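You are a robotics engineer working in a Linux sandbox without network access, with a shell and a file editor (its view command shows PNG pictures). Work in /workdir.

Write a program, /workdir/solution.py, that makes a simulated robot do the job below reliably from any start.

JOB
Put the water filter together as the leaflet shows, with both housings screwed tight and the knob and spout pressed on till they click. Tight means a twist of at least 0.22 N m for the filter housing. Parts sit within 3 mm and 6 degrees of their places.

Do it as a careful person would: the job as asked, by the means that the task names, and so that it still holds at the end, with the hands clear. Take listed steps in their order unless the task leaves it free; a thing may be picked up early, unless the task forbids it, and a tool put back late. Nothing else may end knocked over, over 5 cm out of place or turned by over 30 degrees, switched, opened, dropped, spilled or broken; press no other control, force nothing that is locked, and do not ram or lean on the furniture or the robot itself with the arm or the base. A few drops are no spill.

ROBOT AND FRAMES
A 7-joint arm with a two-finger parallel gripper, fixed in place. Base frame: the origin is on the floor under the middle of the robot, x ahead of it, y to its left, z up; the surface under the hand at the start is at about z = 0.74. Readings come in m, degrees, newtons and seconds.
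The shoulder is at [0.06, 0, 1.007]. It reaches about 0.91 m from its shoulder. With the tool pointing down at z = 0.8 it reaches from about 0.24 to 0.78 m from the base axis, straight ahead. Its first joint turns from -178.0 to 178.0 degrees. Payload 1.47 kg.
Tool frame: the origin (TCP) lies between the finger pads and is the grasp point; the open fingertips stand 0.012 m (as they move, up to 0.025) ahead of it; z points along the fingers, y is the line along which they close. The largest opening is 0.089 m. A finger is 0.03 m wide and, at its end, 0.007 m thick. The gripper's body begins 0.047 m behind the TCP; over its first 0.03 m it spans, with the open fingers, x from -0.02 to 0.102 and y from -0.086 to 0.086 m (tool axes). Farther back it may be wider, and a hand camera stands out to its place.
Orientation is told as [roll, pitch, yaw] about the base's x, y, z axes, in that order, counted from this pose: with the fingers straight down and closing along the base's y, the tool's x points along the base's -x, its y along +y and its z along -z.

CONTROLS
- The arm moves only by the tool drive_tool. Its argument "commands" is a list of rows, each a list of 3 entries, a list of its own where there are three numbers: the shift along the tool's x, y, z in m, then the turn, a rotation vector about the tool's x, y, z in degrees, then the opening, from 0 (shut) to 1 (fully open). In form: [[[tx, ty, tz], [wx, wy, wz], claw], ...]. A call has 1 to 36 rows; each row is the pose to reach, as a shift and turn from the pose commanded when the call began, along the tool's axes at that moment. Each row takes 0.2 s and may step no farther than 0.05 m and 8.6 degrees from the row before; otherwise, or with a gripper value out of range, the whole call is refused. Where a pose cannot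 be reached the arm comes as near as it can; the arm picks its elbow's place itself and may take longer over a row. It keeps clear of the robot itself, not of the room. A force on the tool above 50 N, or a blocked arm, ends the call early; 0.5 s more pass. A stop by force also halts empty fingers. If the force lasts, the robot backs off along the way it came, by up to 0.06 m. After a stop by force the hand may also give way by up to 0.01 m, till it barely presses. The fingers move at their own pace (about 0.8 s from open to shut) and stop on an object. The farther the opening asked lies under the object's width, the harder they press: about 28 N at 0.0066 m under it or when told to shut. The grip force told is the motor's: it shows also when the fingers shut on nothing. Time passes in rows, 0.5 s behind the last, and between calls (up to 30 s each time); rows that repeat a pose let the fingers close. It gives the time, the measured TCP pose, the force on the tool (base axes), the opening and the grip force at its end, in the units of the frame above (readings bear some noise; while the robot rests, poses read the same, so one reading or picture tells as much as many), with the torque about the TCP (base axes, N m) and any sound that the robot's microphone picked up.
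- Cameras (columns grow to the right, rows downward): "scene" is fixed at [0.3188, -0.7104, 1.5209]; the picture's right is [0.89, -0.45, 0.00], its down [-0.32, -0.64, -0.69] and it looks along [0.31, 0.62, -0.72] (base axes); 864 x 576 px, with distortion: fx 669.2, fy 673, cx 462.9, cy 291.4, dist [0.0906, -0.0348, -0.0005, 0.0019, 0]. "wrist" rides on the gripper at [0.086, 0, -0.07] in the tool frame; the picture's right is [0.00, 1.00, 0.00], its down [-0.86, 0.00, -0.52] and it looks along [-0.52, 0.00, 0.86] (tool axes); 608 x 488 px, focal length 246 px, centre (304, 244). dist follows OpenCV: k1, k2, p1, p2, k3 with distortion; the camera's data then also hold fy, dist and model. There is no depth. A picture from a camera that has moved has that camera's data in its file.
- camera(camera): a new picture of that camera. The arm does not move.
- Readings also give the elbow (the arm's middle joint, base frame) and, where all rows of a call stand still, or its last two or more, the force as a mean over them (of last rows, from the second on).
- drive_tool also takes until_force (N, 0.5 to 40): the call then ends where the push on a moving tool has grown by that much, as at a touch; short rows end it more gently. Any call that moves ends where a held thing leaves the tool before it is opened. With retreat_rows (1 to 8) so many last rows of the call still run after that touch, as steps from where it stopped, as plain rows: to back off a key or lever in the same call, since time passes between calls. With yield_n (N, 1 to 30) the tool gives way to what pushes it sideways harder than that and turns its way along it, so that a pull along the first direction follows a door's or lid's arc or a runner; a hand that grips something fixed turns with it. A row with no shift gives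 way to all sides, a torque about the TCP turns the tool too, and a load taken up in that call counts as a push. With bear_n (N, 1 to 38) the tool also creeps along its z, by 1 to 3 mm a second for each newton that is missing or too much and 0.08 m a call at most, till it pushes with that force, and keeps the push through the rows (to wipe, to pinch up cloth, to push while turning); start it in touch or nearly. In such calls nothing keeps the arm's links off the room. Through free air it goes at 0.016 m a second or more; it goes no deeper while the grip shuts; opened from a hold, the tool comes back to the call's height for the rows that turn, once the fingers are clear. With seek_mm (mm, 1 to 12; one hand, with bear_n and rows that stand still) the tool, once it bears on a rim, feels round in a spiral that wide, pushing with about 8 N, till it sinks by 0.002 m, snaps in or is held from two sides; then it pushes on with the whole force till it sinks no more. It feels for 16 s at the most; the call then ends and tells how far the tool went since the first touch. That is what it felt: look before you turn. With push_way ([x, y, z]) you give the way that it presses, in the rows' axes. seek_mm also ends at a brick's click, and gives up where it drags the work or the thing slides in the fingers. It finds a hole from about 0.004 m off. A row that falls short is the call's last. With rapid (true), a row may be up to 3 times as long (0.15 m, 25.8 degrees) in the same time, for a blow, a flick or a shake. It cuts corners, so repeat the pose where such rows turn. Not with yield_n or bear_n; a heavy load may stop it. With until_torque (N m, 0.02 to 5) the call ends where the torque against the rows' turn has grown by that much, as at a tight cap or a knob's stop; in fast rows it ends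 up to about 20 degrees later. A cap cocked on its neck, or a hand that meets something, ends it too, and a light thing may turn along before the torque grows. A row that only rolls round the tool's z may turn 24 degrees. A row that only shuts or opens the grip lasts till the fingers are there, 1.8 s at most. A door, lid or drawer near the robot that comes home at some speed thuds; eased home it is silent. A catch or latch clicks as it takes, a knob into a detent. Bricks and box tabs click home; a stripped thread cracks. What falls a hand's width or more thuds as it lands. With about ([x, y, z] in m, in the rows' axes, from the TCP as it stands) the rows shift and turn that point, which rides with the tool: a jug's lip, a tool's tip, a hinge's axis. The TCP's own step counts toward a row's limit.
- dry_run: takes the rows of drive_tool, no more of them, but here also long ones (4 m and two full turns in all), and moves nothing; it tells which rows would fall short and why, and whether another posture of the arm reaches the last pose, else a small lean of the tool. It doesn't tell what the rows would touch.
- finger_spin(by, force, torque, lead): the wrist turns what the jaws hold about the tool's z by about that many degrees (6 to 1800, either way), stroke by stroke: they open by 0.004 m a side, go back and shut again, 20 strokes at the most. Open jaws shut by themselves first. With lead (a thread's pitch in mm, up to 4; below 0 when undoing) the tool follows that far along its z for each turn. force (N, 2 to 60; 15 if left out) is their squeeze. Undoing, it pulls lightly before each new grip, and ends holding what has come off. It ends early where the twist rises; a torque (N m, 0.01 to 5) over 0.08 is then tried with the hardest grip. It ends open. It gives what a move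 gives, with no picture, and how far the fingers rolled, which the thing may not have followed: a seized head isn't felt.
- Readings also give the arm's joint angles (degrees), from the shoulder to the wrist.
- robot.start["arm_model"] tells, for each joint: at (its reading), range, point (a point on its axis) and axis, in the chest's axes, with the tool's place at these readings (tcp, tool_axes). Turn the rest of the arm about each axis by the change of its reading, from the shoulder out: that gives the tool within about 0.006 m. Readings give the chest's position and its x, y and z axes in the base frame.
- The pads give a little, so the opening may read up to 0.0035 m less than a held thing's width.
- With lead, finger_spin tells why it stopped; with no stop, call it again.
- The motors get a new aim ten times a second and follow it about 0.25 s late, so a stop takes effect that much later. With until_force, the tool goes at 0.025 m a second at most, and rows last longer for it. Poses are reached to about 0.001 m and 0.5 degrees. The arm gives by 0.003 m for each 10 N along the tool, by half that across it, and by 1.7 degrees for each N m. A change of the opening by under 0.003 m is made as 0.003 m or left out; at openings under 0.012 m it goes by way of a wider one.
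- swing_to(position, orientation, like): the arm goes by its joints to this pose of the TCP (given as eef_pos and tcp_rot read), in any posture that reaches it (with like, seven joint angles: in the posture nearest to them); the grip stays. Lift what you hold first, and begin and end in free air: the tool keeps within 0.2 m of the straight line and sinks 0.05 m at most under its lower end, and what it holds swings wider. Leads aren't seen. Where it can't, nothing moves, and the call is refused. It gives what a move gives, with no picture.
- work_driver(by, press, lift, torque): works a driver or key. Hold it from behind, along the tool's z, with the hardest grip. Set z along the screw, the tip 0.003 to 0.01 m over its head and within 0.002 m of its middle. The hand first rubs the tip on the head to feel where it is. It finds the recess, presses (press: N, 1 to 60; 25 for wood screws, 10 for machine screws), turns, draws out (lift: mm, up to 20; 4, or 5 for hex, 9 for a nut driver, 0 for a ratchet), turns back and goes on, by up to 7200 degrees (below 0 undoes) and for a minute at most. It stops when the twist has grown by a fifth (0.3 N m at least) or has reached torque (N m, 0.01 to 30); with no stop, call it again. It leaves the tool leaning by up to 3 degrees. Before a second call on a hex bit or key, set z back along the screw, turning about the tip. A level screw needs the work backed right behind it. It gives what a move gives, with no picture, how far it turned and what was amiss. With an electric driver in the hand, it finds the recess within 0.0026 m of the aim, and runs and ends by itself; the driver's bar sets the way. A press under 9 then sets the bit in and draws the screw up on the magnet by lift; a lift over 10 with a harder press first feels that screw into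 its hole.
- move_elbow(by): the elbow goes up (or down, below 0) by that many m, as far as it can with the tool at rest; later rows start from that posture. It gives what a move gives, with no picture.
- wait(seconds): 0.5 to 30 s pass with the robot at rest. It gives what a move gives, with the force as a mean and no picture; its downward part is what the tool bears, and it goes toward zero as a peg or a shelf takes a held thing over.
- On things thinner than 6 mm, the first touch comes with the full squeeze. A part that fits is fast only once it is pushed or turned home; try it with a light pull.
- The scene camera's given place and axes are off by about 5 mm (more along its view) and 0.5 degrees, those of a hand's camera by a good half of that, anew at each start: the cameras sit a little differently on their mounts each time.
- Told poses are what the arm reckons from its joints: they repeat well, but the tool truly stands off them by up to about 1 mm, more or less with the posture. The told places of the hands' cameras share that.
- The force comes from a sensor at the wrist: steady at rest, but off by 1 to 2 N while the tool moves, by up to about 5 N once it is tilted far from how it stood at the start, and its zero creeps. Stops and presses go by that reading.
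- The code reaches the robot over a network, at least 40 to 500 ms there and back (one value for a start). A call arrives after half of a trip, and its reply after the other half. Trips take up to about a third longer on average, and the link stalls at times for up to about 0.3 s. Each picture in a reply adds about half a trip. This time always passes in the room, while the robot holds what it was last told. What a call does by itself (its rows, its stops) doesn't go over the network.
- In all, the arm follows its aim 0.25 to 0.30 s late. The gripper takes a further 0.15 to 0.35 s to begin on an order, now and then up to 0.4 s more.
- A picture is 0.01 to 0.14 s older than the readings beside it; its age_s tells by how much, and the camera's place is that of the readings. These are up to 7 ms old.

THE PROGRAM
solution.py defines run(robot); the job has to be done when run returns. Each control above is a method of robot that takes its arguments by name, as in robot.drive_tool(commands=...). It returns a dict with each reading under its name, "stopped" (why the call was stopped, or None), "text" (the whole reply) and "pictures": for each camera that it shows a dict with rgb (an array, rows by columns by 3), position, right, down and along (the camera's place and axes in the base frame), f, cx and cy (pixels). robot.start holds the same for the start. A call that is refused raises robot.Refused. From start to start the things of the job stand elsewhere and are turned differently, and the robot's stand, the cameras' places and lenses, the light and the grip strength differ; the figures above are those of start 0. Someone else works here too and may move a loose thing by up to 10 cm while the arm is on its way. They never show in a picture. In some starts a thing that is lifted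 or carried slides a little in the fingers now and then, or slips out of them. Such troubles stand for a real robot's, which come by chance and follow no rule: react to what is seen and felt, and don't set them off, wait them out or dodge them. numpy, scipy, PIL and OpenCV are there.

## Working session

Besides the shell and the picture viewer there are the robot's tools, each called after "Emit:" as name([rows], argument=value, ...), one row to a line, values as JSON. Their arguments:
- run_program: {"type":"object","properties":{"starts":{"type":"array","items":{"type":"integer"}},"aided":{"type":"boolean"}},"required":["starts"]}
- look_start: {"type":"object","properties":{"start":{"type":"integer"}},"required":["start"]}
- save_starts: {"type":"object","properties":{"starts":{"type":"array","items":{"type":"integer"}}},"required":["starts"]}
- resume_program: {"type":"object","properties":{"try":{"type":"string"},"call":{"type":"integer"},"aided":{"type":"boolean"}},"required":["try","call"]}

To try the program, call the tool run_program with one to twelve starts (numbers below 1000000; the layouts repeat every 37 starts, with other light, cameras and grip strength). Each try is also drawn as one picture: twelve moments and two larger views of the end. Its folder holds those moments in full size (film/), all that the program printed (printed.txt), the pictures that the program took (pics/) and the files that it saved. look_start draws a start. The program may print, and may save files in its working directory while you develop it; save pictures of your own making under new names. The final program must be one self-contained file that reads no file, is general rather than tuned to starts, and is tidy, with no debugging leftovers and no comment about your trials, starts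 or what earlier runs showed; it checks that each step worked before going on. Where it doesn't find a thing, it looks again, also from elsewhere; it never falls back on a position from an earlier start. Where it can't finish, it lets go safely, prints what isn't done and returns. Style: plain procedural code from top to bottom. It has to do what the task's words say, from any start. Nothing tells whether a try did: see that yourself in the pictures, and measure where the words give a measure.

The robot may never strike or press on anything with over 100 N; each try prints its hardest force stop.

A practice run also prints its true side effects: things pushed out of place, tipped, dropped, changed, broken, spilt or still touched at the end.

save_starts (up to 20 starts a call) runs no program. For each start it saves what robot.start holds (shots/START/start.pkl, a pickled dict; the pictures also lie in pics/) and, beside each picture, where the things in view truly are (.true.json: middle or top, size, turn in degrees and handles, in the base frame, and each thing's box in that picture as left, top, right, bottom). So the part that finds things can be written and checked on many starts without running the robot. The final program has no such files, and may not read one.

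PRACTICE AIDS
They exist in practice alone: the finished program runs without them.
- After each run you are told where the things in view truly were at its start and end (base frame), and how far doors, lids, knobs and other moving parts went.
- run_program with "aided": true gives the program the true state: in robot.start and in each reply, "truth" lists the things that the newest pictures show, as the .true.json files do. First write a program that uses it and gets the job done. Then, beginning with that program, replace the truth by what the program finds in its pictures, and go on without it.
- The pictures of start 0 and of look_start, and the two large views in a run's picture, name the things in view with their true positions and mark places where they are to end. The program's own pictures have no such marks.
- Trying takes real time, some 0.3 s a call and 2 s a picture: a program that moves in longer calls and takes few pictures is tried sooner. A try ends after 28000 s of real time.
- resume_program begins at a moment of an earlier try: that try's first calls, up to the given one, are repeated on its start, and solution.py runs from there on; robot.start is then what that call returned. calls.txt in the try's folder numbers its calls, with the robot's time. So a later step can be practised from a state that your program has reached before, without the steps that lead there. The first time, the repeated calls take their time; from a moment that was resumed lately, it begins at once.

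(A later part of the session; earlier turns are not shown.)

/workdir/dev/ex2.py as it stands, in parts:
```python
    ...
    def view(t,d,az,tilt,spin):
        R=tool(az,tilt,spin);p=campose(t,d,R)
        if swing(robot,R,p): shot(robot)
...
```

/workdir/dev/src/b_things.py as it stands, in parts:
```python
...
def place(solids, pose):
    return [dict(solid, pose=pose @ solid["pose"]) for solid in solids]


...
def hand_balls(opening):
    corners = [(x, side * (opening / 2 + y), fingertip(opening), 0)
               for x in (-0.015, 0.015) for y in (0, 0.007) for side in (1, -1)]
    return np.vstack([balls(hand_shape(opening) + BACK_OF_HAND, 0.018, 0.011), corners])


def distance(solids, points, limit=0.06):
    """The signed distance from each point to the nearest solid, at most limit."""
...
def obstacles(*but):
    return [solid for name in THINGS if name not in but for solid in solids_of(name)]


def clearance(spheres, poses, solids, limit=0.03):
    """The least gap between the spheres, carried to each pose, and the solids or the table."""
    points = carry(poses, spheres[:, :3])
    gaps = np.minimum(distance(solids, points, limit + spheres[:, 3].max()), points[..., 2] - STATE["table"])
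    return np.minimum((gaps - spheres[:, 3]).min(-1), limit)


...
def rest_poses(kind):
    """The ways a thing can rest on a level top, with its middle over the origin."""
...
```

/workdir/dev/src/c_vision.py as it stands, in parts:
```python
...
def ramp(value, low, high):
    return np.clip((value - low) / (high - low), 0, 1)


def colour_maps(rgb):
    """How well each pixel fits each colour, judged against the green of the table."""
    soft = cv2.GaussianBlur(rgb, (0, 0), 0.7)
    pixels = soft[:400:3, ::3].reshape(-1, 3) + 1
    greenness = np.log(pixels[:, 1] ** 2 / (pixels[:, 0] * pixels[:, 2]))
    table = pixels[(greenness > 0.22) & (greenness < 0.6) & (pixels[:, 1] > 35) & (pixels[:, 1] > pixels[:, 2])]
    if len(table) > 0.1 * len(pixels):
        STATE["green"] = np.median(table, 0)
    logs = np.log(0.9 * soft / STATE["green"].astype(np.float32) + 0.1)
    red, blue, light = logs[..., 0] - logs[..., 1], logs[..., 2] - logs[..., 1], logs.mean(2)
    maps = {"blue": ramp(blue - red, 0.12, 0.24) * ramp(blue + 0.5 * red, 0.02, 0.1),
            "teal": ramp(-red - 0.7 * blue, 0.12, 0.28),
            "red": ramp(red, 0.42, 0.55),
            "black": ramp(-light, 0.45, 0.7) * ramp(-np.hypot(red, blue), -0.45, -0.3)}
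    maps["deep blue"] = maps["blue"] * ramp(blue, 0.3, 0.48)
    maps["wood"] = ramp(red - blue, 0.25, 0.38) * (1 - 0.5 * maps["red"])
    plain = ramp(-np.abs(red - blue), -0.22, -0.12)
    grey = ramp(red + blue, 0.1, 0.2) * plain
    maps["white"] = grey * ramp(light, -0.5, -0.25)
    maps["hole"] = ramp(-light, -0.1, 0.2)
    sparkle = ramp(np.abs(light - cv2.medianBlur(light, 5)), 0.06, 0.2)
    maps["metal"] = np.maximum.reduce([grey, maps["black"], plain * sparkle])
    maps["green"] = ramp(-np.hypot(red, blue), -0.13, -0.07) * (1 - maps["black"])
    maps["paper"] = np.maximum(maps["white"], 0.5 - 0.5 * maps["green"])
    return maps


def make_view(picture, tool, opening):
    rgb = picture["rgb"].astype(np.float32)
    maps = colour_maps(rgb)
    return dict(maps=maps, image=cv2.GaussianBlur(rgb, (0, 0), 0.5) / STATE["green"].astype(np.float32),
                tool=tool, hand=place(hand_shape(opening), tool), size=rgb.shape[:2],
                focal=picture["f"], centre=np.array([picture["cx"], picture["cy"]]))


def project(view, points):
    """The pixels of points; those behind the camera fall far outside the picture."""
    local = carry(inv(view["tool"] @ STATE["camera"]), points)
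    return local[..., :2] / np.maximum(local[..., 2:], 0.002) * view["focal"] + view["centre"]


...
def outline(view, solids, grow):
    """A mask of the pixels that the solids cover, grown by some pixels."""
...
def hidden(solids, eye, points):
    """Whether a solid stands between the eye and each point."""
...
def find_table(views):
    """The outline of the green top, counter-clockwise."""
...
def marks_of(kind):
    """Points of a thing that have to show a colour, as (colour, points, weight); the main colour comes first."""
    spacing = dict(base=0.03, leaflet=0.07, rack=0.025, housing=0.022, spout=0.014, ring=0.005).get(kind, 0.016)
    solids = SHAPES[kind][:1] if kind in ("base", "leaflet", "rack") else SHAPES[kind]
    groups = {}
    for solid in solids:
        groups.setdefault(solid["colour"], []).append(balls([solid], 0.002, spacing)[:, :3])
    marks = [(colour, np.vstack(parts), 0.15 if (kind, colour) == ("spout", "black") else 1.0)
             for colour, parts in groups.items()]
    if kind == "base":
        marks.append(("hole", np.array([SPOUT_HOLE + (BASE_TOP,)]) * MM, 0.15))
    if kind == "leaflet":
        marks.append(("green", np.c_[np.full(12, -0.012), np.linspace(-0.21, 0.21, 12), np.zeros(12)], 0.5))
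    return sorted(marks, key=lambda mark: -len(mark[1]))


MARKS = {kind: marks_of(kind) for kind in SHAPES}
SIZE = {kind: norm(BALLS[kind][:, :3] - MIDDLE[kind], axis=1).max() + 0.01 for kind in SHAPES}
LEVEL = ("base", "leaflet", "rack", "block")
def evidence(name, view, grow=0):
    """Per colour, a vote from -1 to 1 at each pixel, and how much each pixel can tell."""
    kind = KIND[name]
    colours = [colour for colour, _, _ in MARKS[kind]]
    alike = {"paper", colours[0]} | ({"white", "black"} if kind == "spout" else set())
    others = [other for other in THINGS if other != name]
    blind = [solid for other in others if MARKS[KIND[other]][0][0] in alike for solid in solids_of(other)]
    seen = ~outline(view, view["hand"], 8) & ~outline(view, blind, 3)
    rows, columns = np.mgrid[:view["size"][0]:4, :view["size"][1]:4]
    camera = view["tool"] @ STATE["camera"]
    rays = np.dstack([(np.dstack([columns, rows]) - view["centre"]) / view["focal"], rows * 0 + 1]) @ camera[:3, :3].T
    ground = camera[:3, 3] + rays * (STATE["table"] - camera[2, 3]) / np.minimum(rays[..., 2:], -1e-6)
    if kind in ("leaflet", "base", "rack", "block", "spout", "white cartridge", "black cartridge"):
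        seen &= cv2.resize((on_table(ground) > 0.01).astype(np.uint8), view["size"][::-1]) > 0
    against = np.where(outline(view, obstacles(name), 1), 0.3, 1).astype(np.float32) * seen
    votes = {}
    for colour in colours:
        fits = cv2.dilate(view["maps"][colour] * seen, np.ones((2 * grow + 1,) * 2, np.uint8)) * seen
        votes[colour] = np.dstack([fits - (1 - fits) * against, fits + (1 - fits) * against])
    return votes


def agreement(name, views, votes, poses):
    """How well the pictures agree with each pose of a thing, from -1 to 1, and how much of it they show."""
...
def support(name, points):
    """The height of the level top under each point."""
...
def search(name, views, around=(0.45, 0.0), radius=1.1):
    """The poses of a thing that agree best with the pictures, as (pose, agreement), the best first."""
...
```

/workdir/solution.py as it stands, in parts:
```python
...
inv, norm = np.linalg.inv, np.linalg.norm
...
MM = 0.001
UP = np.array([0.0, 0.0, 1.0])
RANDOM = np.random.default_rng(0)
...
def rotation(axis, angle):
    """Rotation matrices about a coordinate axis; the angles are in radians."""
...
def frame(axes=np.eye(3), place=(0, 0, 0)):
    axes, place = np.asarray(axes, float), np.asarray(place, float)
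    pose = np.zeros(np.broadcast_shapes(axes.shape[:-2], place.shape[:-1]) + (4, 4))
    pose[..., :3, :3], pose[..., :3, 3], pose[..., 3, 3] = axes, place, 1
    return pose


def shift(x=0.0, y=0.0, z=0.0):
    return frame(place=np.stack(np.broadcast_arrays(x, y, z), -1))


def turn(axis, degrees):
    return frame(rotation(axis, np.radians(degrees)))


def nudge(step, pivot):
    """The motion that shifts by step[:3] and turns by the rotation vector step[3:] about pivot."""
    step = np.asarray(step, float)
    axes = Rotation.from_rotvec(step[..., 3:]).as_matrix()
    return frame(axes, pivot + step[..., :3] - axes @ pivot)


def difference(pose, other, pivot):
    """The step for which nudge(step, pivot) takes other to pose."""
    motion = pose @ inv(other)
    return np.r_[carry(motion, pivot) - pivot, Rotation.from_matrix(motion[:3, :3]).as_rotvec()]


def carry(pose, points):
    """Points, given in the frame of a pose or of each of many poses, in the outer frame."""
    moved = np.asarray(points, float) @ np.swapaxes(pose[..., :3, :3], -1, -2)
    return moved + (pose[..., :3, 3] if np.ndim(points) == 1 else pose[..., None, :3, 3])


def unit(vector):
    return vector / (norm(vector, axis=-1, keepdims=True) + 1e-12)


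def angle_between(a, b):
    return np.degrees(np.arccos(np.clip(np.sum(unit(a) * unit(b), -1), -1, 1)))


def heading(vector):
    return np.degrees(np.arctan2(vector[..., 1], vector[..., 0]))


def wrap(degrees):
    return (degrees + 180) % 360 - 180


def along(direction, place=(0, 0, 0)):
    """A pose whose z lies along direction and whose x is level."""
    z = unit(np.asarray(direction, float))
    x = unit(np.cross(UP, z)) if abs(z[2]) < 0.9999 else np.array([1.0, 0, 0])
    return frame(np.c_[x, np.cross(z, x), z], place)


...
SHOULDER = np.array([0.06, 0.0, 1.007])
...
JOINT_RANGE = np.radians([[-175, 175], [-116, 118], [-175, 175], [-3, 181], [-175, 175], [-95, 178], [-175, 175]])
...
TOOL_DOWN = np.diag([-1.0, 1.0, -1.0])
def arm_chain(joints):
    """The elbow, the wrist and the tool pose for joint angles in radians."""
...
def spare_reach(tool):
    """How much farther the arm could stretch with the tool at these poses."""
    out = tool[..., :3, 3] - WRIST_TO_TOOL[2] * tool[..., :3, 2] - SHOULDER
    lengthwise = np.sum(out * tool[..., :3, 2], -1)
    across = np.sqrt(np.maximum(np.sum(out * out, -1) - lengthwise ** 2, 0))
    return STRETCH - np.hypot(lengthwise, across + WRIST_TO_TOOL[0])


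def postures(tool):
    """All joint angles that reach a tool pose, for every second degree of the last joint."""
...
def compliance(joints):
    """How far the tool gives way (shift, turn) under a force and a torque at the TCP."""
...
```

View /tmp/a.png

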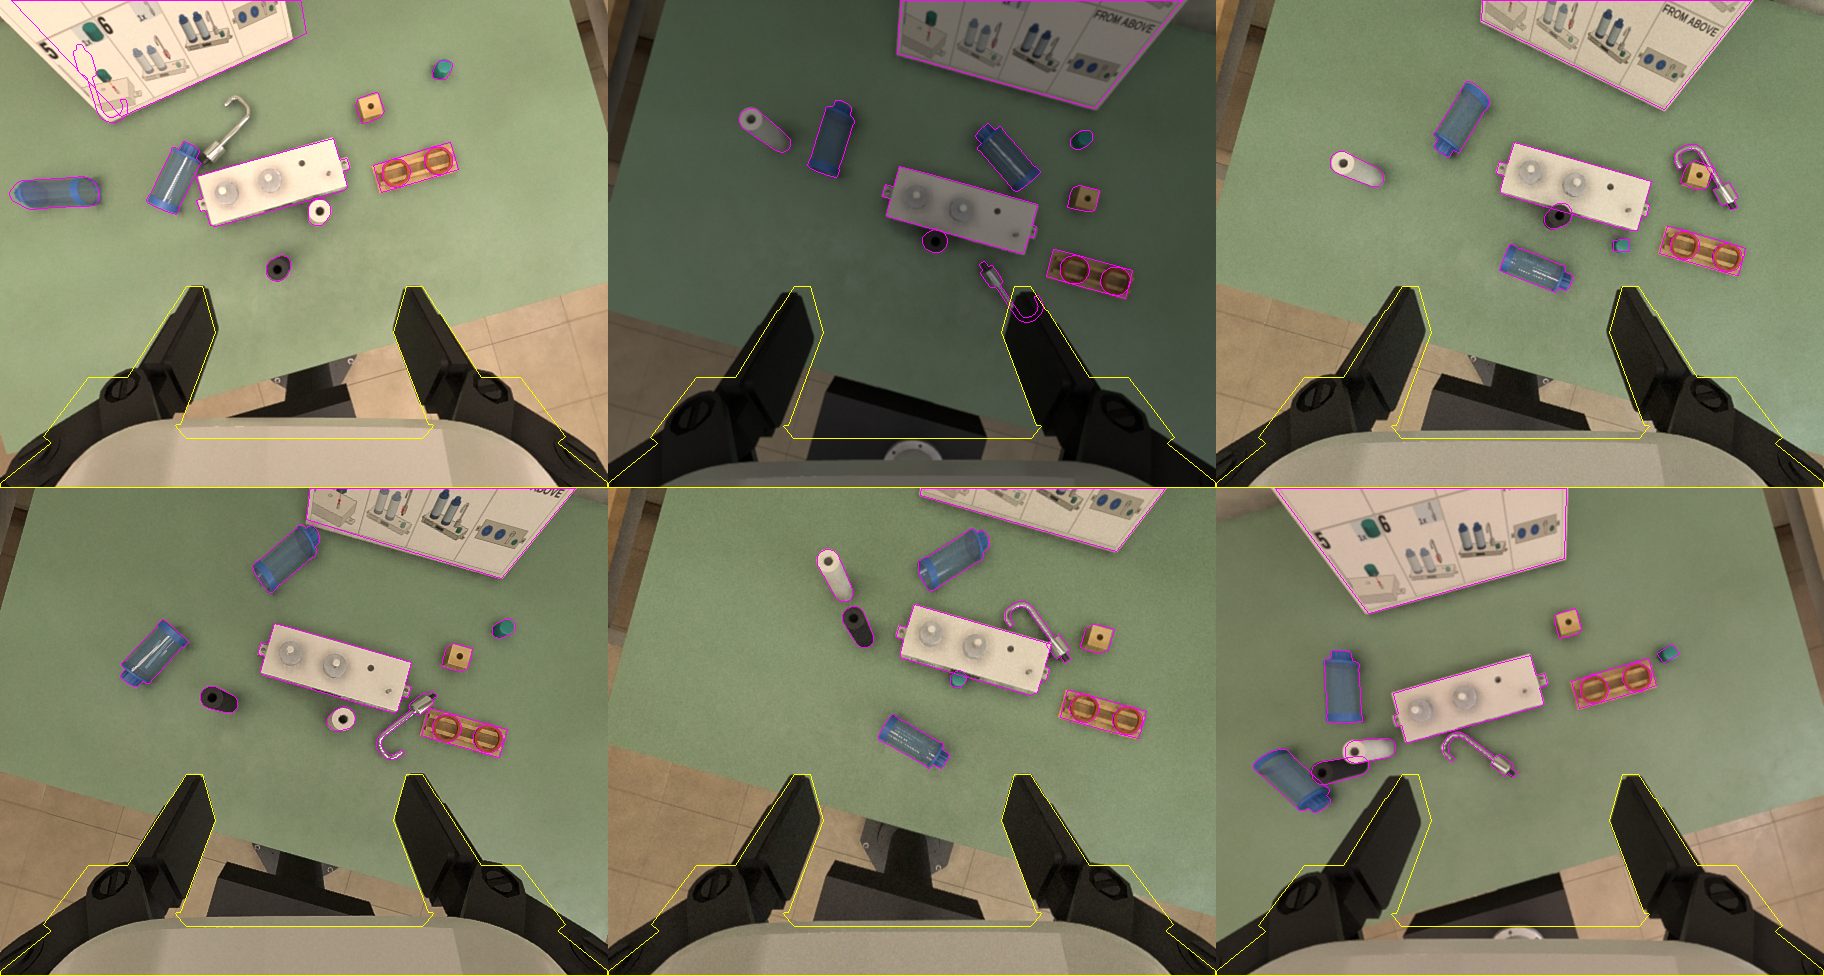

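```bash
cd /workdir/dev/src; python3 - <<'E'
s=open('c_vision.py').read()
s=s.replace('''    if kind == "leaflet":
        marks.append(("green", np.c_[np.full(12, -0.012), np.linspace(-0.21, 0.21, 12), np.zeros(12)], 0.5))
''','''    if kind == "leaflet":
        beside = [carry(SHAPES[kind][0]["pose"], (x, y, 0)) for x in (-0.14, -0.1, -0.06) for y in (-0.222, 0.222)]
        marks.append(("green", np.array([(-0.012, y, 0) for y in np.linspace(-0.2, 0.2, 8)] + beside), 0.6))
    if kind == "spout":
        marks.append(("dull", np.array([(x, 0, z) for x in (-0.012, 0.013) for z in (0.07, 0.09, 0.11, 0.13)]), 0.6))
''')
s=s.replace('''    maps["green"] =''','''    maps["dull"] = 1 - maps["metal"]
    maps["green"] =''')
s=s.replace('''    seen = ~outline(view, view["hand"], 8) & ~outline(view, blind, 3)
''','''    seen = ~outline(view, view["hand"], 8) & ~outline(view, blind, 2)
''')
open('c_vision.py','w').write(s)
E
cat > d_fit.py <<'E'
# ---------------------------------------------------------------- measuring a thing by its edges

def edges_of(solids, eye):
    """Points on the edges of the solids as seen from the eye, and the edges' directions there."""
    points, tangents = [], []
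    for solid in solids:
        half, lines, circles = solid["half"], [], []
        if solid["colour"] is None:
            continue
        if solid["bore"] is None:
            corners = np.array([[1, 1, 1], [1, -1, 1], [-1, -1, 1], [-1, 1, 1]]) * half
            lines = list(zip(corners, np.roll(corners, 1, 0)))
        else:
            x, y, _ = carry(inv(solid["pose"]), eye)
            if np.hypot(x, y) > 1.05 * half[0] and half[2] > 0.003:
                for side in (1, -1):
                    rim = rotation(Z, np.arctan2(y, x) + side * np.arccos(half[0] / np.hypot(x, y))) @ [half[0], 0, 0]
                    lines.append((rim - half[2] * UP, rim + half[2] * UP))
            if half[0] > 0.005 and solid["colour"] != "blue":
                circles = [(radius, z) for radius in (half[0], solid["bore"]) if radius for z in (half[2], -half[2])]
        for start, end in lines:
            count = int(np.clip(norm(end - start) / 0.004, 2, 30))
            points.append(carry(solid["pose"], start + (end - start) * (np.arange(count)[:, None] + 0.5) / count))
            tangents.append(np.tile(solid["pose"][:3, :3] @ unit(end - start), (count, 1)))
        for radius, z in circles:
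            spokes = rotation(Z, np.linspace(0, 2 * np.pi, int(np.clip(radius / 0.0006, 12, 40)), endpoint=False))
            points.append(carry(solid["pose"], spokes @ [radius, 0, z]))
            tangents.append(spokes[:, :, 1] @ solid["pose"][:3, :3].T)
    return np.vstack(points), np.vstack(tangents)


def nearest_edge(image, pixels, normals, window):
    """How far along its normal the likeliest edge lies from each pixel, and how strong it is."""
    steps = np.arange(-window - 2, window + 2.1, 0.5)
    aside = np.array([-1, 0, 1])[:, None, None, None] * (normals[:, None, ::-1] * [-1, 1])
    spots = pixels[:, None] + steps[:, None] * normals[:, None] + aside
    profile = np.stack([map_coordinates(image[..., channel], [spots[..., 1], spots[..., 0]], order=1, mode="nearest")
                        for channel in range(image.shape[2])], -1).mean(0)
    slope, steps = norm(profile[:, 2:] - profile[:, :-2], axis=-1), steps[1:-1]
    peaks = (slope >= np.roll(slope, 1, 1)) & (slope >= np.roll(slope, -1, 1)) & (np.abs(steps) <= window)
    best = np.argmax(peaks * np.tanh(slope / 0.2) * np.exp(-0.5 * (steps / window) ** 2), 1)[:, None]
    strength = np.take_along_axis(slope * peaks, best, 1)
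    weight = np.maximum(slope - 0.6 * strength, 0) * (np.abs(steps - steps[best]) <= 1.5) + 1e-9
    return (weight * steps).sum(1) / weight.sum(1), strength[:, 0]


def edge_equations(name, view, pose, window):
    """Linear equations, one for each visible edge point, for a step of the thing and a step of the camera."""
    kind = KIND[name]
    camera = view["tool"] @ STATE["camera"]
    solids = place(SHAPES[kind], pose)
    points, tangents = edges_of(solids, camera[:3, 3])
    pixels = project(view, points)
    keep = ((pixels > 6) & (pixels < np.array(view["size"][::-1]) - 6)).all(1)
    keep &= (carry(inv(camera), points)[:, 2] > 0.02) & (points[:, 2] > STATE["table"] - 0.02)
    keep[keep] = ~hidden(solids + view["hand"] + obstacles(name), camera[:3, 3], points[keep])
    points, tangents, pixels = points[keep], tangents[keep], pixels[keep]
    normals = unit(project(view, points + 1e-4 * tangents) - pixels)[:, ::-1] * [1, -1]
    image = view["image"]
    if window > 2.5 or kind == "spout":
        colour = view["maps"][MARKS[kind][0][0]]
        image = np.dstack([0.3 * image, colour])
    offset, strength = nearest_edge(image, pixels, normals, window)
    local = carry(inv(camera), points)
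    slope = np.c_[normals, -(normals * local[:, :2]).sum(1) / local[:, 2]] * view["focal"] / local[:, 2:]
    outer = slope @ camera[:3, :3].T
    rows = np.c_[outer, np.cross(points - carry(pose, MIDDLE[kind]), outer), -slope, -np.cross(local, slope)]
    return rows, offset, ramp(strength, 0.03, 0.09)


def fit(name, views, start, slack, axes=np.eye(3), calibrate=False, windows=(8, 5, 3, 2, 2, 2)):
    """Lays the thing's edges on those in the pictures; gives its pose and the share of edges that were met.

    slack is how far it may be off from start along and about the axes, in mm and degrees.
    """
    middle, pose = MIDDLE[KIND[name]], start
    slack = np.r_[np.multiply(slack[:3], MM), np.radians(slack[3:]), [0.004] * 3, [0.007] * 3]
    firmness = np.diag(1 / slack) @ np.kron(np.diag([1, 1, 0, 0]), axes.T) + np.diag(np.r_[[0] * 6, 1 / slack[6:]])
    free = 12 if calibrate else 6
    firmness = (firmness.T @ firmness)[:free, :free]
    for window in windows:
        rows, offset, trust = (np.concatenate(part) for part in
                               zip(*[edge_equations(name, view, pose, window) for view in views]))
        rows, step = rows[:, :free], np.zeros(free)
        so_far = np.r_[difference(pose, start, carry(start, middle)),
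                       difference(inv(CAMERA_MOUNT) @ STATE["camera"], np.eye(4), np.zeros(3))][:free]
        for scale in (window, window / 2, window / 4, window / 4):
            weight = trust / (1 + ((offset - rows @ step) / scale) ** 2) / (window / 2) ** 2
            step = np.linalg.solve(rows.T * weight @ rows + firmness, rows.T * weight @ offset - firmness @ so_far)
        pose = nudge(step[:6], carry(pose, middle)) @ pose
        if calibrate:
            STATE["camera"] = STATE["camera"] @ nudge(step[6:], np.zeros(3))
    return pose, np.sum(trust * (np.abs(offset - rows @ step) < 1.0)) / (len(trust) + 10)


def tidy(kind, pose):
    """The same pose with a round part's meaningless spin taken out, and either-way parts top up."""
    if kind in LEVEL or kind == "spout":
        return pose
    if kind in ("ring", "white cartridge", "black cartridge") and pose[2, 2] < -0.3:
        pose = pose @ nudge([0, 0, 0, np.pi, 0, 0], MIDDLE[kind])
    return along(pose[:3, 2], pose[:3, 3])


def laid_flat(name, pose):
    """The resting pose that a measured pose comes close to, or None if the thing leans on something."""
    kind = KIND[name]
    middle = carry(pose, MIDDLE[kind])
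    for rest in rest_poses(kind):
        yaw = heading(pose[:3, 2]) - heading(rest[:3, 2]) if abs(rest[2, 2]) < 0.5 else heading(pose[:3, 0])
        flat = shift(middle[0], middle[1], support(name, middle[None])[0]) @ turn(Z, yaw) @ rest
        tilt = max(angle_between(flat[:3, axis], pose[:3, axis]) for axis in ((0, 2) if kind == "spout" else (2,)))
        if abs(carry(flat, MIDDLE[kind])[2] - middle[2]) < 0.002 and np.radians(tilt) * SIZE[kind] < 0.003:
            return flat
    return None


def measure(name, views, guess):
    """The pose of a thing that stands or lies somewhere near guess, and the share of edges that were met."""
    kind = KIND[name]
    if kind in LEVEL:
        return fit(name, views, guess, (10, 10, 0.1, 0.01, 0.01, 10))
    pose, met = fit(name, views, guess, (6, 6, 4, 6, 6, 10))
    flat = laid_flat(name, pose)
    if flat is not None:
        pose, met = fit(name, views, flat, (3, 3, 0.05, 0.02, 0.02, 3), windows=(2, 2, 2))
    return tidy(kind, pose), met


E
cat > e_motion.py <<'E'
# ---------------------------------------------------------------- moving

class Setback(Exception):
    """A step did not go as planned and has to be begun anew."""


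def note(reply):
    STATE["reading"] = reply
    return reply


def tool_now():
    reading = STATE["reading"]
    axes = Rotation.from_euler("xyz", reading["tcp_rot"], degrees=True).as_matrix() @ TOOL_DOWN
    return frame(axes, reading["eef_pos"])


def joints_now():
    return np.radians(STATE["reading"]["joint angles"])


def opening_now():
    return max(STATE["reading"]["width"], 0.0)


def load():
    """The spheres of the hand and of what it holds, in the tool's frame."""
    spheres = hand_balls(opening_now())
    if STATE["held"]:
        name, in_hand = STATE["held"]
        part = BALLS[KIND[name]]
        spheres = np.vstack([spheres, np.c_[carry(in_hand, part[:, :3]), part[:, 3]]])
    return spheres


def arm_gap(joints, solids):
    """The least gap between the arm's links and the solids or the table."""
    elbow, wrist, tool = arm_chain(joints)
    points = [elbow + (wrist - elbow) * share for share in np.linspace(0, 1, 6)]
    points = np.stack(points + [carry(tool, [0, 0, -0.22]), carry(tool, [0, 0, -0.27])], -2)
    radii = [0.1, 0.085, 0.075, 0.07, 0.07, 0.072, 0.048, 0.048]
    return (np.minimum(distance(solids, points, 0.15), points[..., 2] - STATE["table"]) - radii).min(-1)


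def posture_for(poses, solids):
    """Joint angles for the first of some neighbouring tool poses, from which the others can be reached too."""
    options = [postures(pose) for pose in poses]
    options = [q[arm_gap(q, solids) > 0.012] if len(q) else q for q in options]
    if not all(len(q) for q in options):
        return None
    first = options[0]
    strain = first[:, 2] ** 2 + 0.3 * first[:, 4] ** 2 + 0.02 * ((first - joints_now()) ** 2).sum(1)
    for other in options[1:]:
        apart = np.abs(first[:, None] - other).max(-1).min(1)
        strain += np.where(apart < 0.6, apart ** 2, np.inf)
    return first[np.argmin(strain)] if strain.min() < 4 else None


def route_is_clear(route, spheres, solids):
    """Whether a route through joint angles keeps its distance, which may be small only near its ends."""
    path = np.vstack([np.linspace(a, b, int(np.abs(b - a).max() / 0.02) + 2) for a, b in zip(route, route[1:])])
    tools = arm_chain(path)[2]
    gaps = np.minimum(clearance(spheres, tools, solids), arm_gap(path, solids) + 0.01)
    run = np.r_[0, np.cumsum(norm(np.diff(carry(tools, np.eye(3) * 0.1), axis=0), axis=-1).max(1))]
    needed = np.minimum(gaps[0] + 0.12 * run, gaps[-1] + 0.12 * (run[-1] - run)) - 0.003
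    return (gaps >= np.minimum(needed, 0.028)).all()


def swing(robot, joints, tool=None):
    tool = arm_chain(joints)[2] if tool is None else tool
    angles = Rotation.from_matrix(tool[:3, :3] @ TOOL_DOWN).as_euler("xyz", degrees=True)
    reply = note(robot.swing_to(position=tool[:3, 3].tolist(), orientation=angles.tolist(),
                                like=np.degrees(joints).tolist()))
    STATE["aim"] = tool_now() if reply["stopped"] else tool
    if reply["stopped"]:
        raise Setback(reply["stopped"])


def travel(robot, goal):
    """Takes the arm through free air to the joint angles goal, rearing back on the way where needed."""
    spheres, solids = load(), obstacles()
    rear = np.radians([0, -1, 0, 0, 0, 0, 0])
    lifts = sorted(((a, b) for a in (0, 6, 14, 26, 42) for b in (0, 6, 14, 26, 42)), key=sum)
    for first, last in lifts:
        start = joints_now()
        route = [start] + [start + first * rear] * (first > 0) + [goal + last * rear] * (last > 0) + [goal]
        if min(q[1] for q in route) > JOINT_RANGE[1, 0] and route_is_clear(route, spheres, solids):
            try:
                for a, b in zip(route, route[1:]):
                    pieces = int(np.abs((b - a) * [1, 1.3, 1, 1.3, 1, 1, 0.4]).max() / 1.2) + 1
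                    for joints in np.linspace(a, b, pieces + 1)[1:]:
                        swing(robot, joints)
                return
            except robot.Refused:
                continue
    raise Setback("no free way for the arm")


def drive(robot, poses, **options):
    """Moves the tool through poses, one a row."""
    start = STATE["aim"]
    steps = [inv(start) @ pose for pose in poses]
    rows = [[step[:3, 3].tolist(), Rotation.from_matrix(step[:3, :3]).as_rotvec(degrees=True).tolist(), STATE["claw"]]
            for step in steps]
    reply = note(robot.drive_tool(commands=rows, **options))
    STATE["aim"] = poses[-1]
    if reply["stopped"] or any(key.startswith("out of reach") for key in reply):
        way = poses[-1][:3, 3] - start[:3, 3]
        share = (tool_now()[:3, 3] - start[:3, 3]) @ way / (way @ way + 1e-12)
        STATE["aim"] = frame(poses[-1][:3, :3], start[:3, 3] + share * way)
        if "until_force" not in options or not reply["stopped"] or "changed by" not in reply["stopped"]:
            STATE["aim"] = tool_now()
            raise Setback(reply["stopped"] or "out of reach")
    return reply


def move(robot, goal, stride=0.02, dwell=0, **options):
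    """Moves the tool straight to goal and lets it settle there for dwell rows."""
    start = STATE["aim"]
    step = difference(goal, start, start[:3, 3])
    count = int(np.clip(np.ceil(max(norm(step[:3]) / stride, np.degrees(norm(step[3:])) / 6)), 1, 36 - dwell))
    shares = np.r_[np.arange(1, count + 1) / count, [1] * dwell]
    return drive(robot, nudge(shares[:, None] * step, start[:3, 3]) @ start, **options)


def feel(robot, goal, force=4.0, stride=0.002, dwell=0):
    """Moves gently towards goal; tells whether the tool met something on the way."""
    return bool(move(robot, goal, stride, dwell, until_force=force)["stopped"])


def jaws(robot, opening):
    STATE["claw"] = min(opening / FULL_OPENING, 1.0)
    return note(robot.drive_tool(commands=[[[0, 0, 0], [0, 0, 0], STATE["claw"]]]))["width"]


def push(robot, force, point, idle):
    """One step towards bearing on point with a force, allowing for the way the arm gives.

    force is what the tool is to feel, and idle is the reading from before the touch.
    """
    reading, tool = STATE["reading"], tool_now()
    felt = np.r_[reading.get("mean force", reading["force"]), reading["moment"]] - idle
    step = compliance(joints_now()) @ (felt - np.r_[force, np.cross(point - tool[:3, 3], force)])
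    return move(robot, nudge(step, STATE["aim"][:3, 3]) @ STATE["aim"], 0.003, dwell=2)


def idle_reading(robot):
    reading = note(robot.wait(seconds=0.5))
    return np.r_[reading["force"], reading["moment"]]


# ---------------------------------------------------------------- looking

def look(robot):
    note(robot.wait(seconds=0.5))
    return make_view(robot.camera(camera="wrist")["pictures"]["wrist"], tool_now(), opening_now())


def camera_at(target, away, azimuth, tilt, roll):
    """Tool poses from which the camera has target a little above the middle of its picture."""
    camera = (shift(*target) @ turn(Z, azimuth) @ turn(Y, tilt) @ shift(z=away)
              @ turn(Z, roll - azimuth - 90) @ turn(X, 180 - 8))
    return camera @ inv(STATE["camera"])


def overview(robot, azimuths, outward=0.46):
    """Pictures from high above the table."""
    views = []
    for azimuth in sorted(azimuths, reverse=bool(heading(tool_now()[:3, 3]) > np.mean(azimuths))):
        spot = carry(shift(*SHOULDER[:2], STATE["table"]) @ turn(Z, azimuth), [outward + 0.07, 0, 0])
        joints = posture_for([camera_at(spot, 0.515, azimuth + 180, 8, azimuth)], obstacles())
        if joints is not None:
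            travel(robot, joints)
            views.append(look(robot))
    return views


def close_views(robot, points, away, count, varied=False):
    """Pictures of some points from different sides, from places where little is in the way.

    With varied, the camera is also rolled differently for each.
    """
    target, solids = points.mean(0), obstacles()
    facing = heading(target - SHOULDER)
    rolls = np.arange(-150, 151, 30) if varied else np.arange(-60, 61, 30)
    azimuth, tilt, roll, far = (grid.ravel() for grid in np.meshgrid(
        np.arange(0, 360, 30) + facing + RANDOM.uniform(-15, 15), [8, 22, 36, 50], rolls, [1, 1.3, 1.7]))
    tools = np.array([camera_at(target, away * f, a, t, facing + r) for a, t, r, f in zip(azimuth, tilt, roll, far)])
    usable = (spare_reach(tools) > 0.01) & (clearance(load(), tools, solids) > 0.025)
    tools, tilt, roll, far = tools[usable], tilt[usable], roll[usable], far[usable]
    eyes = (tools @ STATE["camera"])[:, :3, 3]
    others = [solid for solid in solids if distance([solid], points).min() > 0.0005]
    probes = points[RANDOM.permutation(len(points))[:12]]
    cost = 3 * hidden(others, eyes[:, None], probes[None].repeat(len(eyes), 0)).mean(1)
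    cost += 1.2 * (far - 1) + (np.abs(tilt - 22) / 45) ** 2 + (0 if varied else 0.2 * (roll / 60) ** 2)
    views = []
    for _ in range(60):
        if len(views) == count or not np.isfinite(cost).any():
            break
        best = np.argmin(cost + 0.5 * norm(tools[:, :3, 3] - tool_now()[:3, 3], axis=1))
        joints = posture_for([tools[best]], solids)
        cost[best] = np.inf
        if joints is not None:
            travel(robot, joints)
            views.append(look(robot))
            cost += (1.0 if varied else 2.5) * ramp(-angle_between(eyes - target, eyes[best] - target), -50, 0) ** 1.5
            cost += varied * 1.2 * ramp(-np.abs(wrap(roll - roll[best])), -100, 0)
    return views


E
cat > f_survey.py <<'E'
# ---------------------------------------------------------------- keeping track of the things

def locate(name, views, around=(0.45, 0.0), radius=1.1, tries=3):
    """Searches the pictures for a thing and notes its pose; tells whether it was found."""
    found = search(name, views, around, radius)
    votes = [evidence(name, view) for view in views]
    best, best_score = None, 0.0
    for guess, score in found[:tries]:
        if score > max(0.15, found[0][1] - 0.25):
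            pose, met = measure(name, views, guess)
            score = agreement(name, views, votes, pose)[0]
            if score > 0.15 and met + 0.5 * score > best_score:
                best, best_score = pose, met + 0.5 * score
    if best is not None:
        THINGS[name] = best
    return best is not None


def still_there(name, views):
    """False where the pictures show that a thing is no longer where it was noted."""
    score, shown = agreement(name, views, [evidence(name, view, 2) for view in views], THINGS[name])
    return shown < 0.4 or score > 0.3


def calibrate(robot):
    """Measures the base from many sides, which also gives how the camera sits and how high the table is."""
    views = []
    for spot, away, count in (((0, 0.04), 0.17, 4), ((0, -0.07), 0.15, 4)):
        corners = np.array([(spot[0] + x, spot[1] + y, 0.03) for x in (-0.045, 0, 0.045) for y in (-0.06, 0, 0.06)])
        views += close_views(robot, carry(THINGS["base"], corners), away, count, varied=True)
    results = []
    for flip in (0, 180):
        STATE["camera"] = CAMERA_MOUNT
        pose, met = fit("base", views, THINGS["base"] @ turn(Z, flip), (15, 15, 5, 0.05, 0.05, 5), calibrate=True,
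                        windows=(24, 16, 10, 6, 4, 3, 2, 2, 2))
        results.append((met, pose, STATE["camera"]))
    met, THINGS["base"], STATE["camera"] = max(results, key=lambda result: result[0])
    STATE["table"] = THINGS["base"][2, 3]
    return views, met


E
cat > /workdir/dev/z_debug.py <<'E'

# ======================================================= DEBUG (not part of the final program)
import pickle,time,types
np.set_printoptions(precision=4,suppress=True,linewidth=220)
LOG=[];DBG=dict(calls=0,truth=None)
def snapshot(): return dict(things={k:v.copy() for k,v in THINGS.items()},state={k:v for k,v in STATE.items() if k!='reading'})
def spy(robot):
    ns=types.SimpleNamespace(start=robot.start,Refused=robot.Refused)
    def wrapf(n):
        def f(**kw):
            try: r=getattr(robot,n)(**kw)
            except robot.Refused as e: print('    REFUSED',n,str(e)[:200]);raise
            DBG['calls']+=1
            if n=='camera':
                DBG['truth']=r.get('truth')
                LOG.append(dict(pic=r['pictures'][kw['camera']],truth=r.get('truth'),r={k:v for k,v in STATE['reading'].items() if k not in('pictures','text')},call=DBG['calls'],**snapshot()))
            elif n!='wait':
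                ex={k:v for k,v in r.items() if k in('heard','fingers rolled','the tool went since the first touch') or k.startswith('out of')}
                if (r['stopped'] or ex): print(f"    [{DBG['calls']}] {n} {(r['stopped'] or '')[:70]} {str(ex)[:150] if ex else ''} z={r['eef_pos'][2]} F={r['force']} w={r['width']}")
            return r
        return f
    for n in('swing_to','drive_tool','wait','camera','finger_spin','dry_run'): setattr(ns,n,wrapf(n))
    return ns
def true_error(name,pose):
    k=KIND[name].split()[0];T=DBG['truth'] or []
    m=carry(pose,(0.0213,0,0.0785) if k=='spout' else MIDDLE[KIND[name]])
    c=[(np.array(t['centre'])-m,t) for t in T if k in t['name']]
    if not c: return ''
    d,t=min(c,key=lambda x:norm(x[0]));return f"err {np.round(-d*1e3,1)} true tilt {t['tilt']} yaw {t['yaw']}"
def describe(name,pose): return f"{name} at {carry(pose,MIDDLE[KIND[name]])} tilt {angle_between(pose[:3,2],UP):.1f} {true_error(name,pose)}"
def dump():
    for l in LOG: l['pic']=dict(l['pic'],rgb=cv2.imencode('.png',l['pic']['rgb'])[1]) if l['pic']['rgb'].ndim==3 else l['pic']
    pickle.dump(LOG,open('log.pkl','wb'))
E
cat > /workdir/dev/ex6.py <<'E'
def run(robot):
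    robot=spy(robot);note(robot.start);STATE['aim']=tool_now()
    try:
        V=overview(robot,(-48,-16,16,48));STATE['top']=find_table(V)
        for n in KIND:
            F=search(n,V)
            if F: THINGS[n]=F[0][0]
        C,met=calibrate(robot)
        print('cal',met,difference(inv(CAMERA_MOUNT)@STATE['camera'],np.eye(4),np.zeros(3))*1e3,THINGS['base'][:3,3],heading(THINGS['base'][:3,0]))
        for n in list(KIND)[2:]:
            i=len(LOG);W=close_views(robot,carry(THINGS[n],BALLS[KIND[n]][:,:3]),0.13+0.8*SIZE[KIND[n]],3)
            for l in LOG[i:]: l['for']=n
    finally: dump()
E
cd /workdir; cat dev/src/[a-f]_*.py dev/z_debug.py dev/ex6.py > solution.py; python3 -c "import solution"
```

```text
(no output)
```

Emit:
run_program(starts=[0,5,18,21], aided=true)

```text
start 0: the program ran to its end; ended at 249 s after 188 calls; force stops 0; side effects: none; picture: runs/016_start0/film.png
truly, at the start (base frame, m): sealing ring middle [0.59, -0.345, 0.754], turned -90.0 degrees; white filter cartridge middle [0.515, -0.017, 0.787], turned 167.0 degrees; sealing ring middle [0.59, -0.435, 0.754], turned -90.0 degrees; black filter cartridge middle [0.803, -0.045, 0.787], turned 32.0 degrees; filter housing middle [0.764, 0.11, 0.768], turned 89.0 degrees; filter housing middle [0.531, 0.176, 0.768], turned -22.0 degrees; spout middle [0.767, -0.08, 0.751], turned -67.0 degrees; tap knob middle [0.736, -0.208, 0.751], turned 24.0 degrees
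truly, at the end (base frame, m): sealing ring middle [0.59, -0.345, 0.754], turned -90.0 degrees; white filter cartridge middle [0.515, -0.017, 0.787], turned 167.0 degrees; sealing ring middle [0.59, -0.435, 0.754], turned -90.0 degrees; black filter cartridge middle [0.803, -0.045, 0.787], turned 32.0 degrees; filter housing middle [0.764, 0.11, 0.768], turned 89.0 degrees; filter housing middle [0.531, 0.176, 0.768], turned -22.0 degrees; spout middle [0.767, -0.08, 0.751], turned -67.0 degrees; tap knob middle [0.736, -0.208, 0.751], turned 24.0 degrees; leaflet middle [0.989, -0.072, 0.873], turned -97.0 degrees
cal 0.80189836 [ 2.3507 -2.4189 -2.3138  3.2496  1.3819  0.5793] [ 0.6398 -0.1     0.7398] 0.09262913806111699

start 5: the program ran to its end; ended at 235 s after 182 calls; force stops 0; side effects: none; picture: runs/016_start5/film.png
truly, at the start (base frame, m): sealing ring middle [0.539, -0.201, 0.754], turned -90.0 degrees; white filter cartridge middle [0.63, 0.441, 0.787], turned -48.0 degrees; sealing ring middle [0.54, -0.285, 0.754], turned -90.0 degrees; black filter cartridge middle [0.517, 0.089, 0.787], turned -128.0 degrees; filter housing middle [0.714, -0.001, 0.768], turned -105.0 degrees; filter housing middle [0.656, 0.329, 0.768], turned 179.0 degrees; spout middle [0.47, -0.093, 0.751], turned -93.0 degrees; tap knob middle [0.795, -0.146, 0.751], turned 158.0 degrees
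truly, at the end (base frame, m): sealing ring middle [0.539, -0.201, 0.754], turned -90.0 degrees; white filter cartridge middle [0.63, 0.441, 0.787], turned -48.0 degrees; sealing ring middle [0.54, -0.285, 0.754], turned -90.0 degrees; black filter cartridge middle [0.517, 0.089, 0.787], turned -128.0 degrees; filter housing middle [0.714, -0.001, 0.768], turned -105.0 degrees; filter housing middle [0.656, 0.329, 0.768], turned 179.0 degrees; spout middle [0.47, -0.093, 0.751], turned -93.0 degrees; tap knob middle [0.795, -0.146, 0.751], turned 158.0 degrees
cal 0.7662613 [ 1.4562 -0.1901  4.7787  1.7879  0.5998  4.0794] [0.5901 0.0493 0.7402] -0.13072397610652822

start 18: the program ran to its end; ended at 237 s after 179 calls; force stops 0; side effects: none; picture: runs/016_start18/film.png
truly, at the start (base frame, m): sealing ring middle [0.54, 0.105, 0.754], turned -90.0 degrees; white filter cartridge middle [0.672, 0.491, 0.787], turned -56.0 degrees; sealing ring middle [0.54, 0.015, 0.754], turned -90.0 degrees; black filter cartridge middle [0.413, 0.555, 0.787], turned -154.0 degrees; filter housing middle [0.504, 0.376, 0.768], turned -137.0 degrees; filter housing middle [0.762, 0.461, 0.768], turned 118.0 degrees; spout middle [0.52, 0.201, 0.761], turned -177.0 degrees; tap knob middle [0.66, 0.215, 0.751], turned 75.0 degrees
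truly, at the end (base frame, m): sealing ring middle [0.54, 0.105, 0.754], turned -90.0 degrees; white filter cartridge middle [0.672, 0.491, 0.787], turned -56.0 degrees; sealing ring middle [0.54, 0.015, 0.754], turned -90.0 degrees; black filter cartridge middle [0.413, 0.555, 0.787], turned -154.0 degrees; filter housing middle [0.504, 0.376, 0.768], turned -137.0 degrees; filter housing middle [0.762, 0.461, 0.768], turned 118.0 degrees; spout middle [0.52, 0.201, 0.761], turned -177.0 degrees; tap knob middle [0.66, 0.215, 0.751], turned 75.0 degrees
cal 0.78795725 [0.3548 1.6345 2.4105 0.5747 0.3074 0.3399] [0.5895 0.3506 0.7407] 0.054484339913662284

start 21: the program ran to its end; ended at 292 s after 197 calls; force stops 0; side effects: none; picture: runs/016_start21/film.png
truly, at the start (base frame, m): sealing ring middle [0.539, -0.387, 0.754], turned -88.0 degrees; white filter cartridge middle [0.52, -0.172, 0.787], turned 178.0 degrees; sealing ring middle [0.496, -0.495, 0.755], turned -69.0 degrees; black filter cartridge middle [0.705, -0.058, 0.787], turned 94.0 degrees; filter housing middle [0.716, 0.111, 0.768], turned -142.0 degrees; filter housing middle [0.588, 0.232, 0.768], turned 103.0 degrees; spout middle [0.457, -0.533, 0.751], turned 103.0 degrees; tap knob middle [0.447, -0.361, 0.751], turned 9.0 degrees
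truly, at the end (base frame, m): sealing ring middle [0.539, -0.387, 0.754], turned -88.0 degrees; white filter cartridge middle [0.52, -0.172, 0.787], turned 178.0 degrees; sealing ring middle [0.496, -0.495, 0.755], turned -69.0 degrees; black filter cartridge middle [0.705, -0.058, 0.787], turned 94.0 degrees; filter housing middle [0.716, 0.111, 0.768], turned -142.0 degrees; filter housing middle [0.588, 0.232, 0.768], turned 103.0 degrees; spout middle [0.457, -0.533, 0.751], turned 103.0 degrees; tap knob middle [0.447, -0.361, 0.751], turned 9.0 degrees; leaflet middle [0.917, -0.201, 0.873], turned -79.0 degrees
cal 0.7859505 [ 1.8125  1.3153 -0.6892  1.7284  4.0963 -3.875 ] [ 0.5905 -0.1495  0.7403] 0.1642948655231901
```

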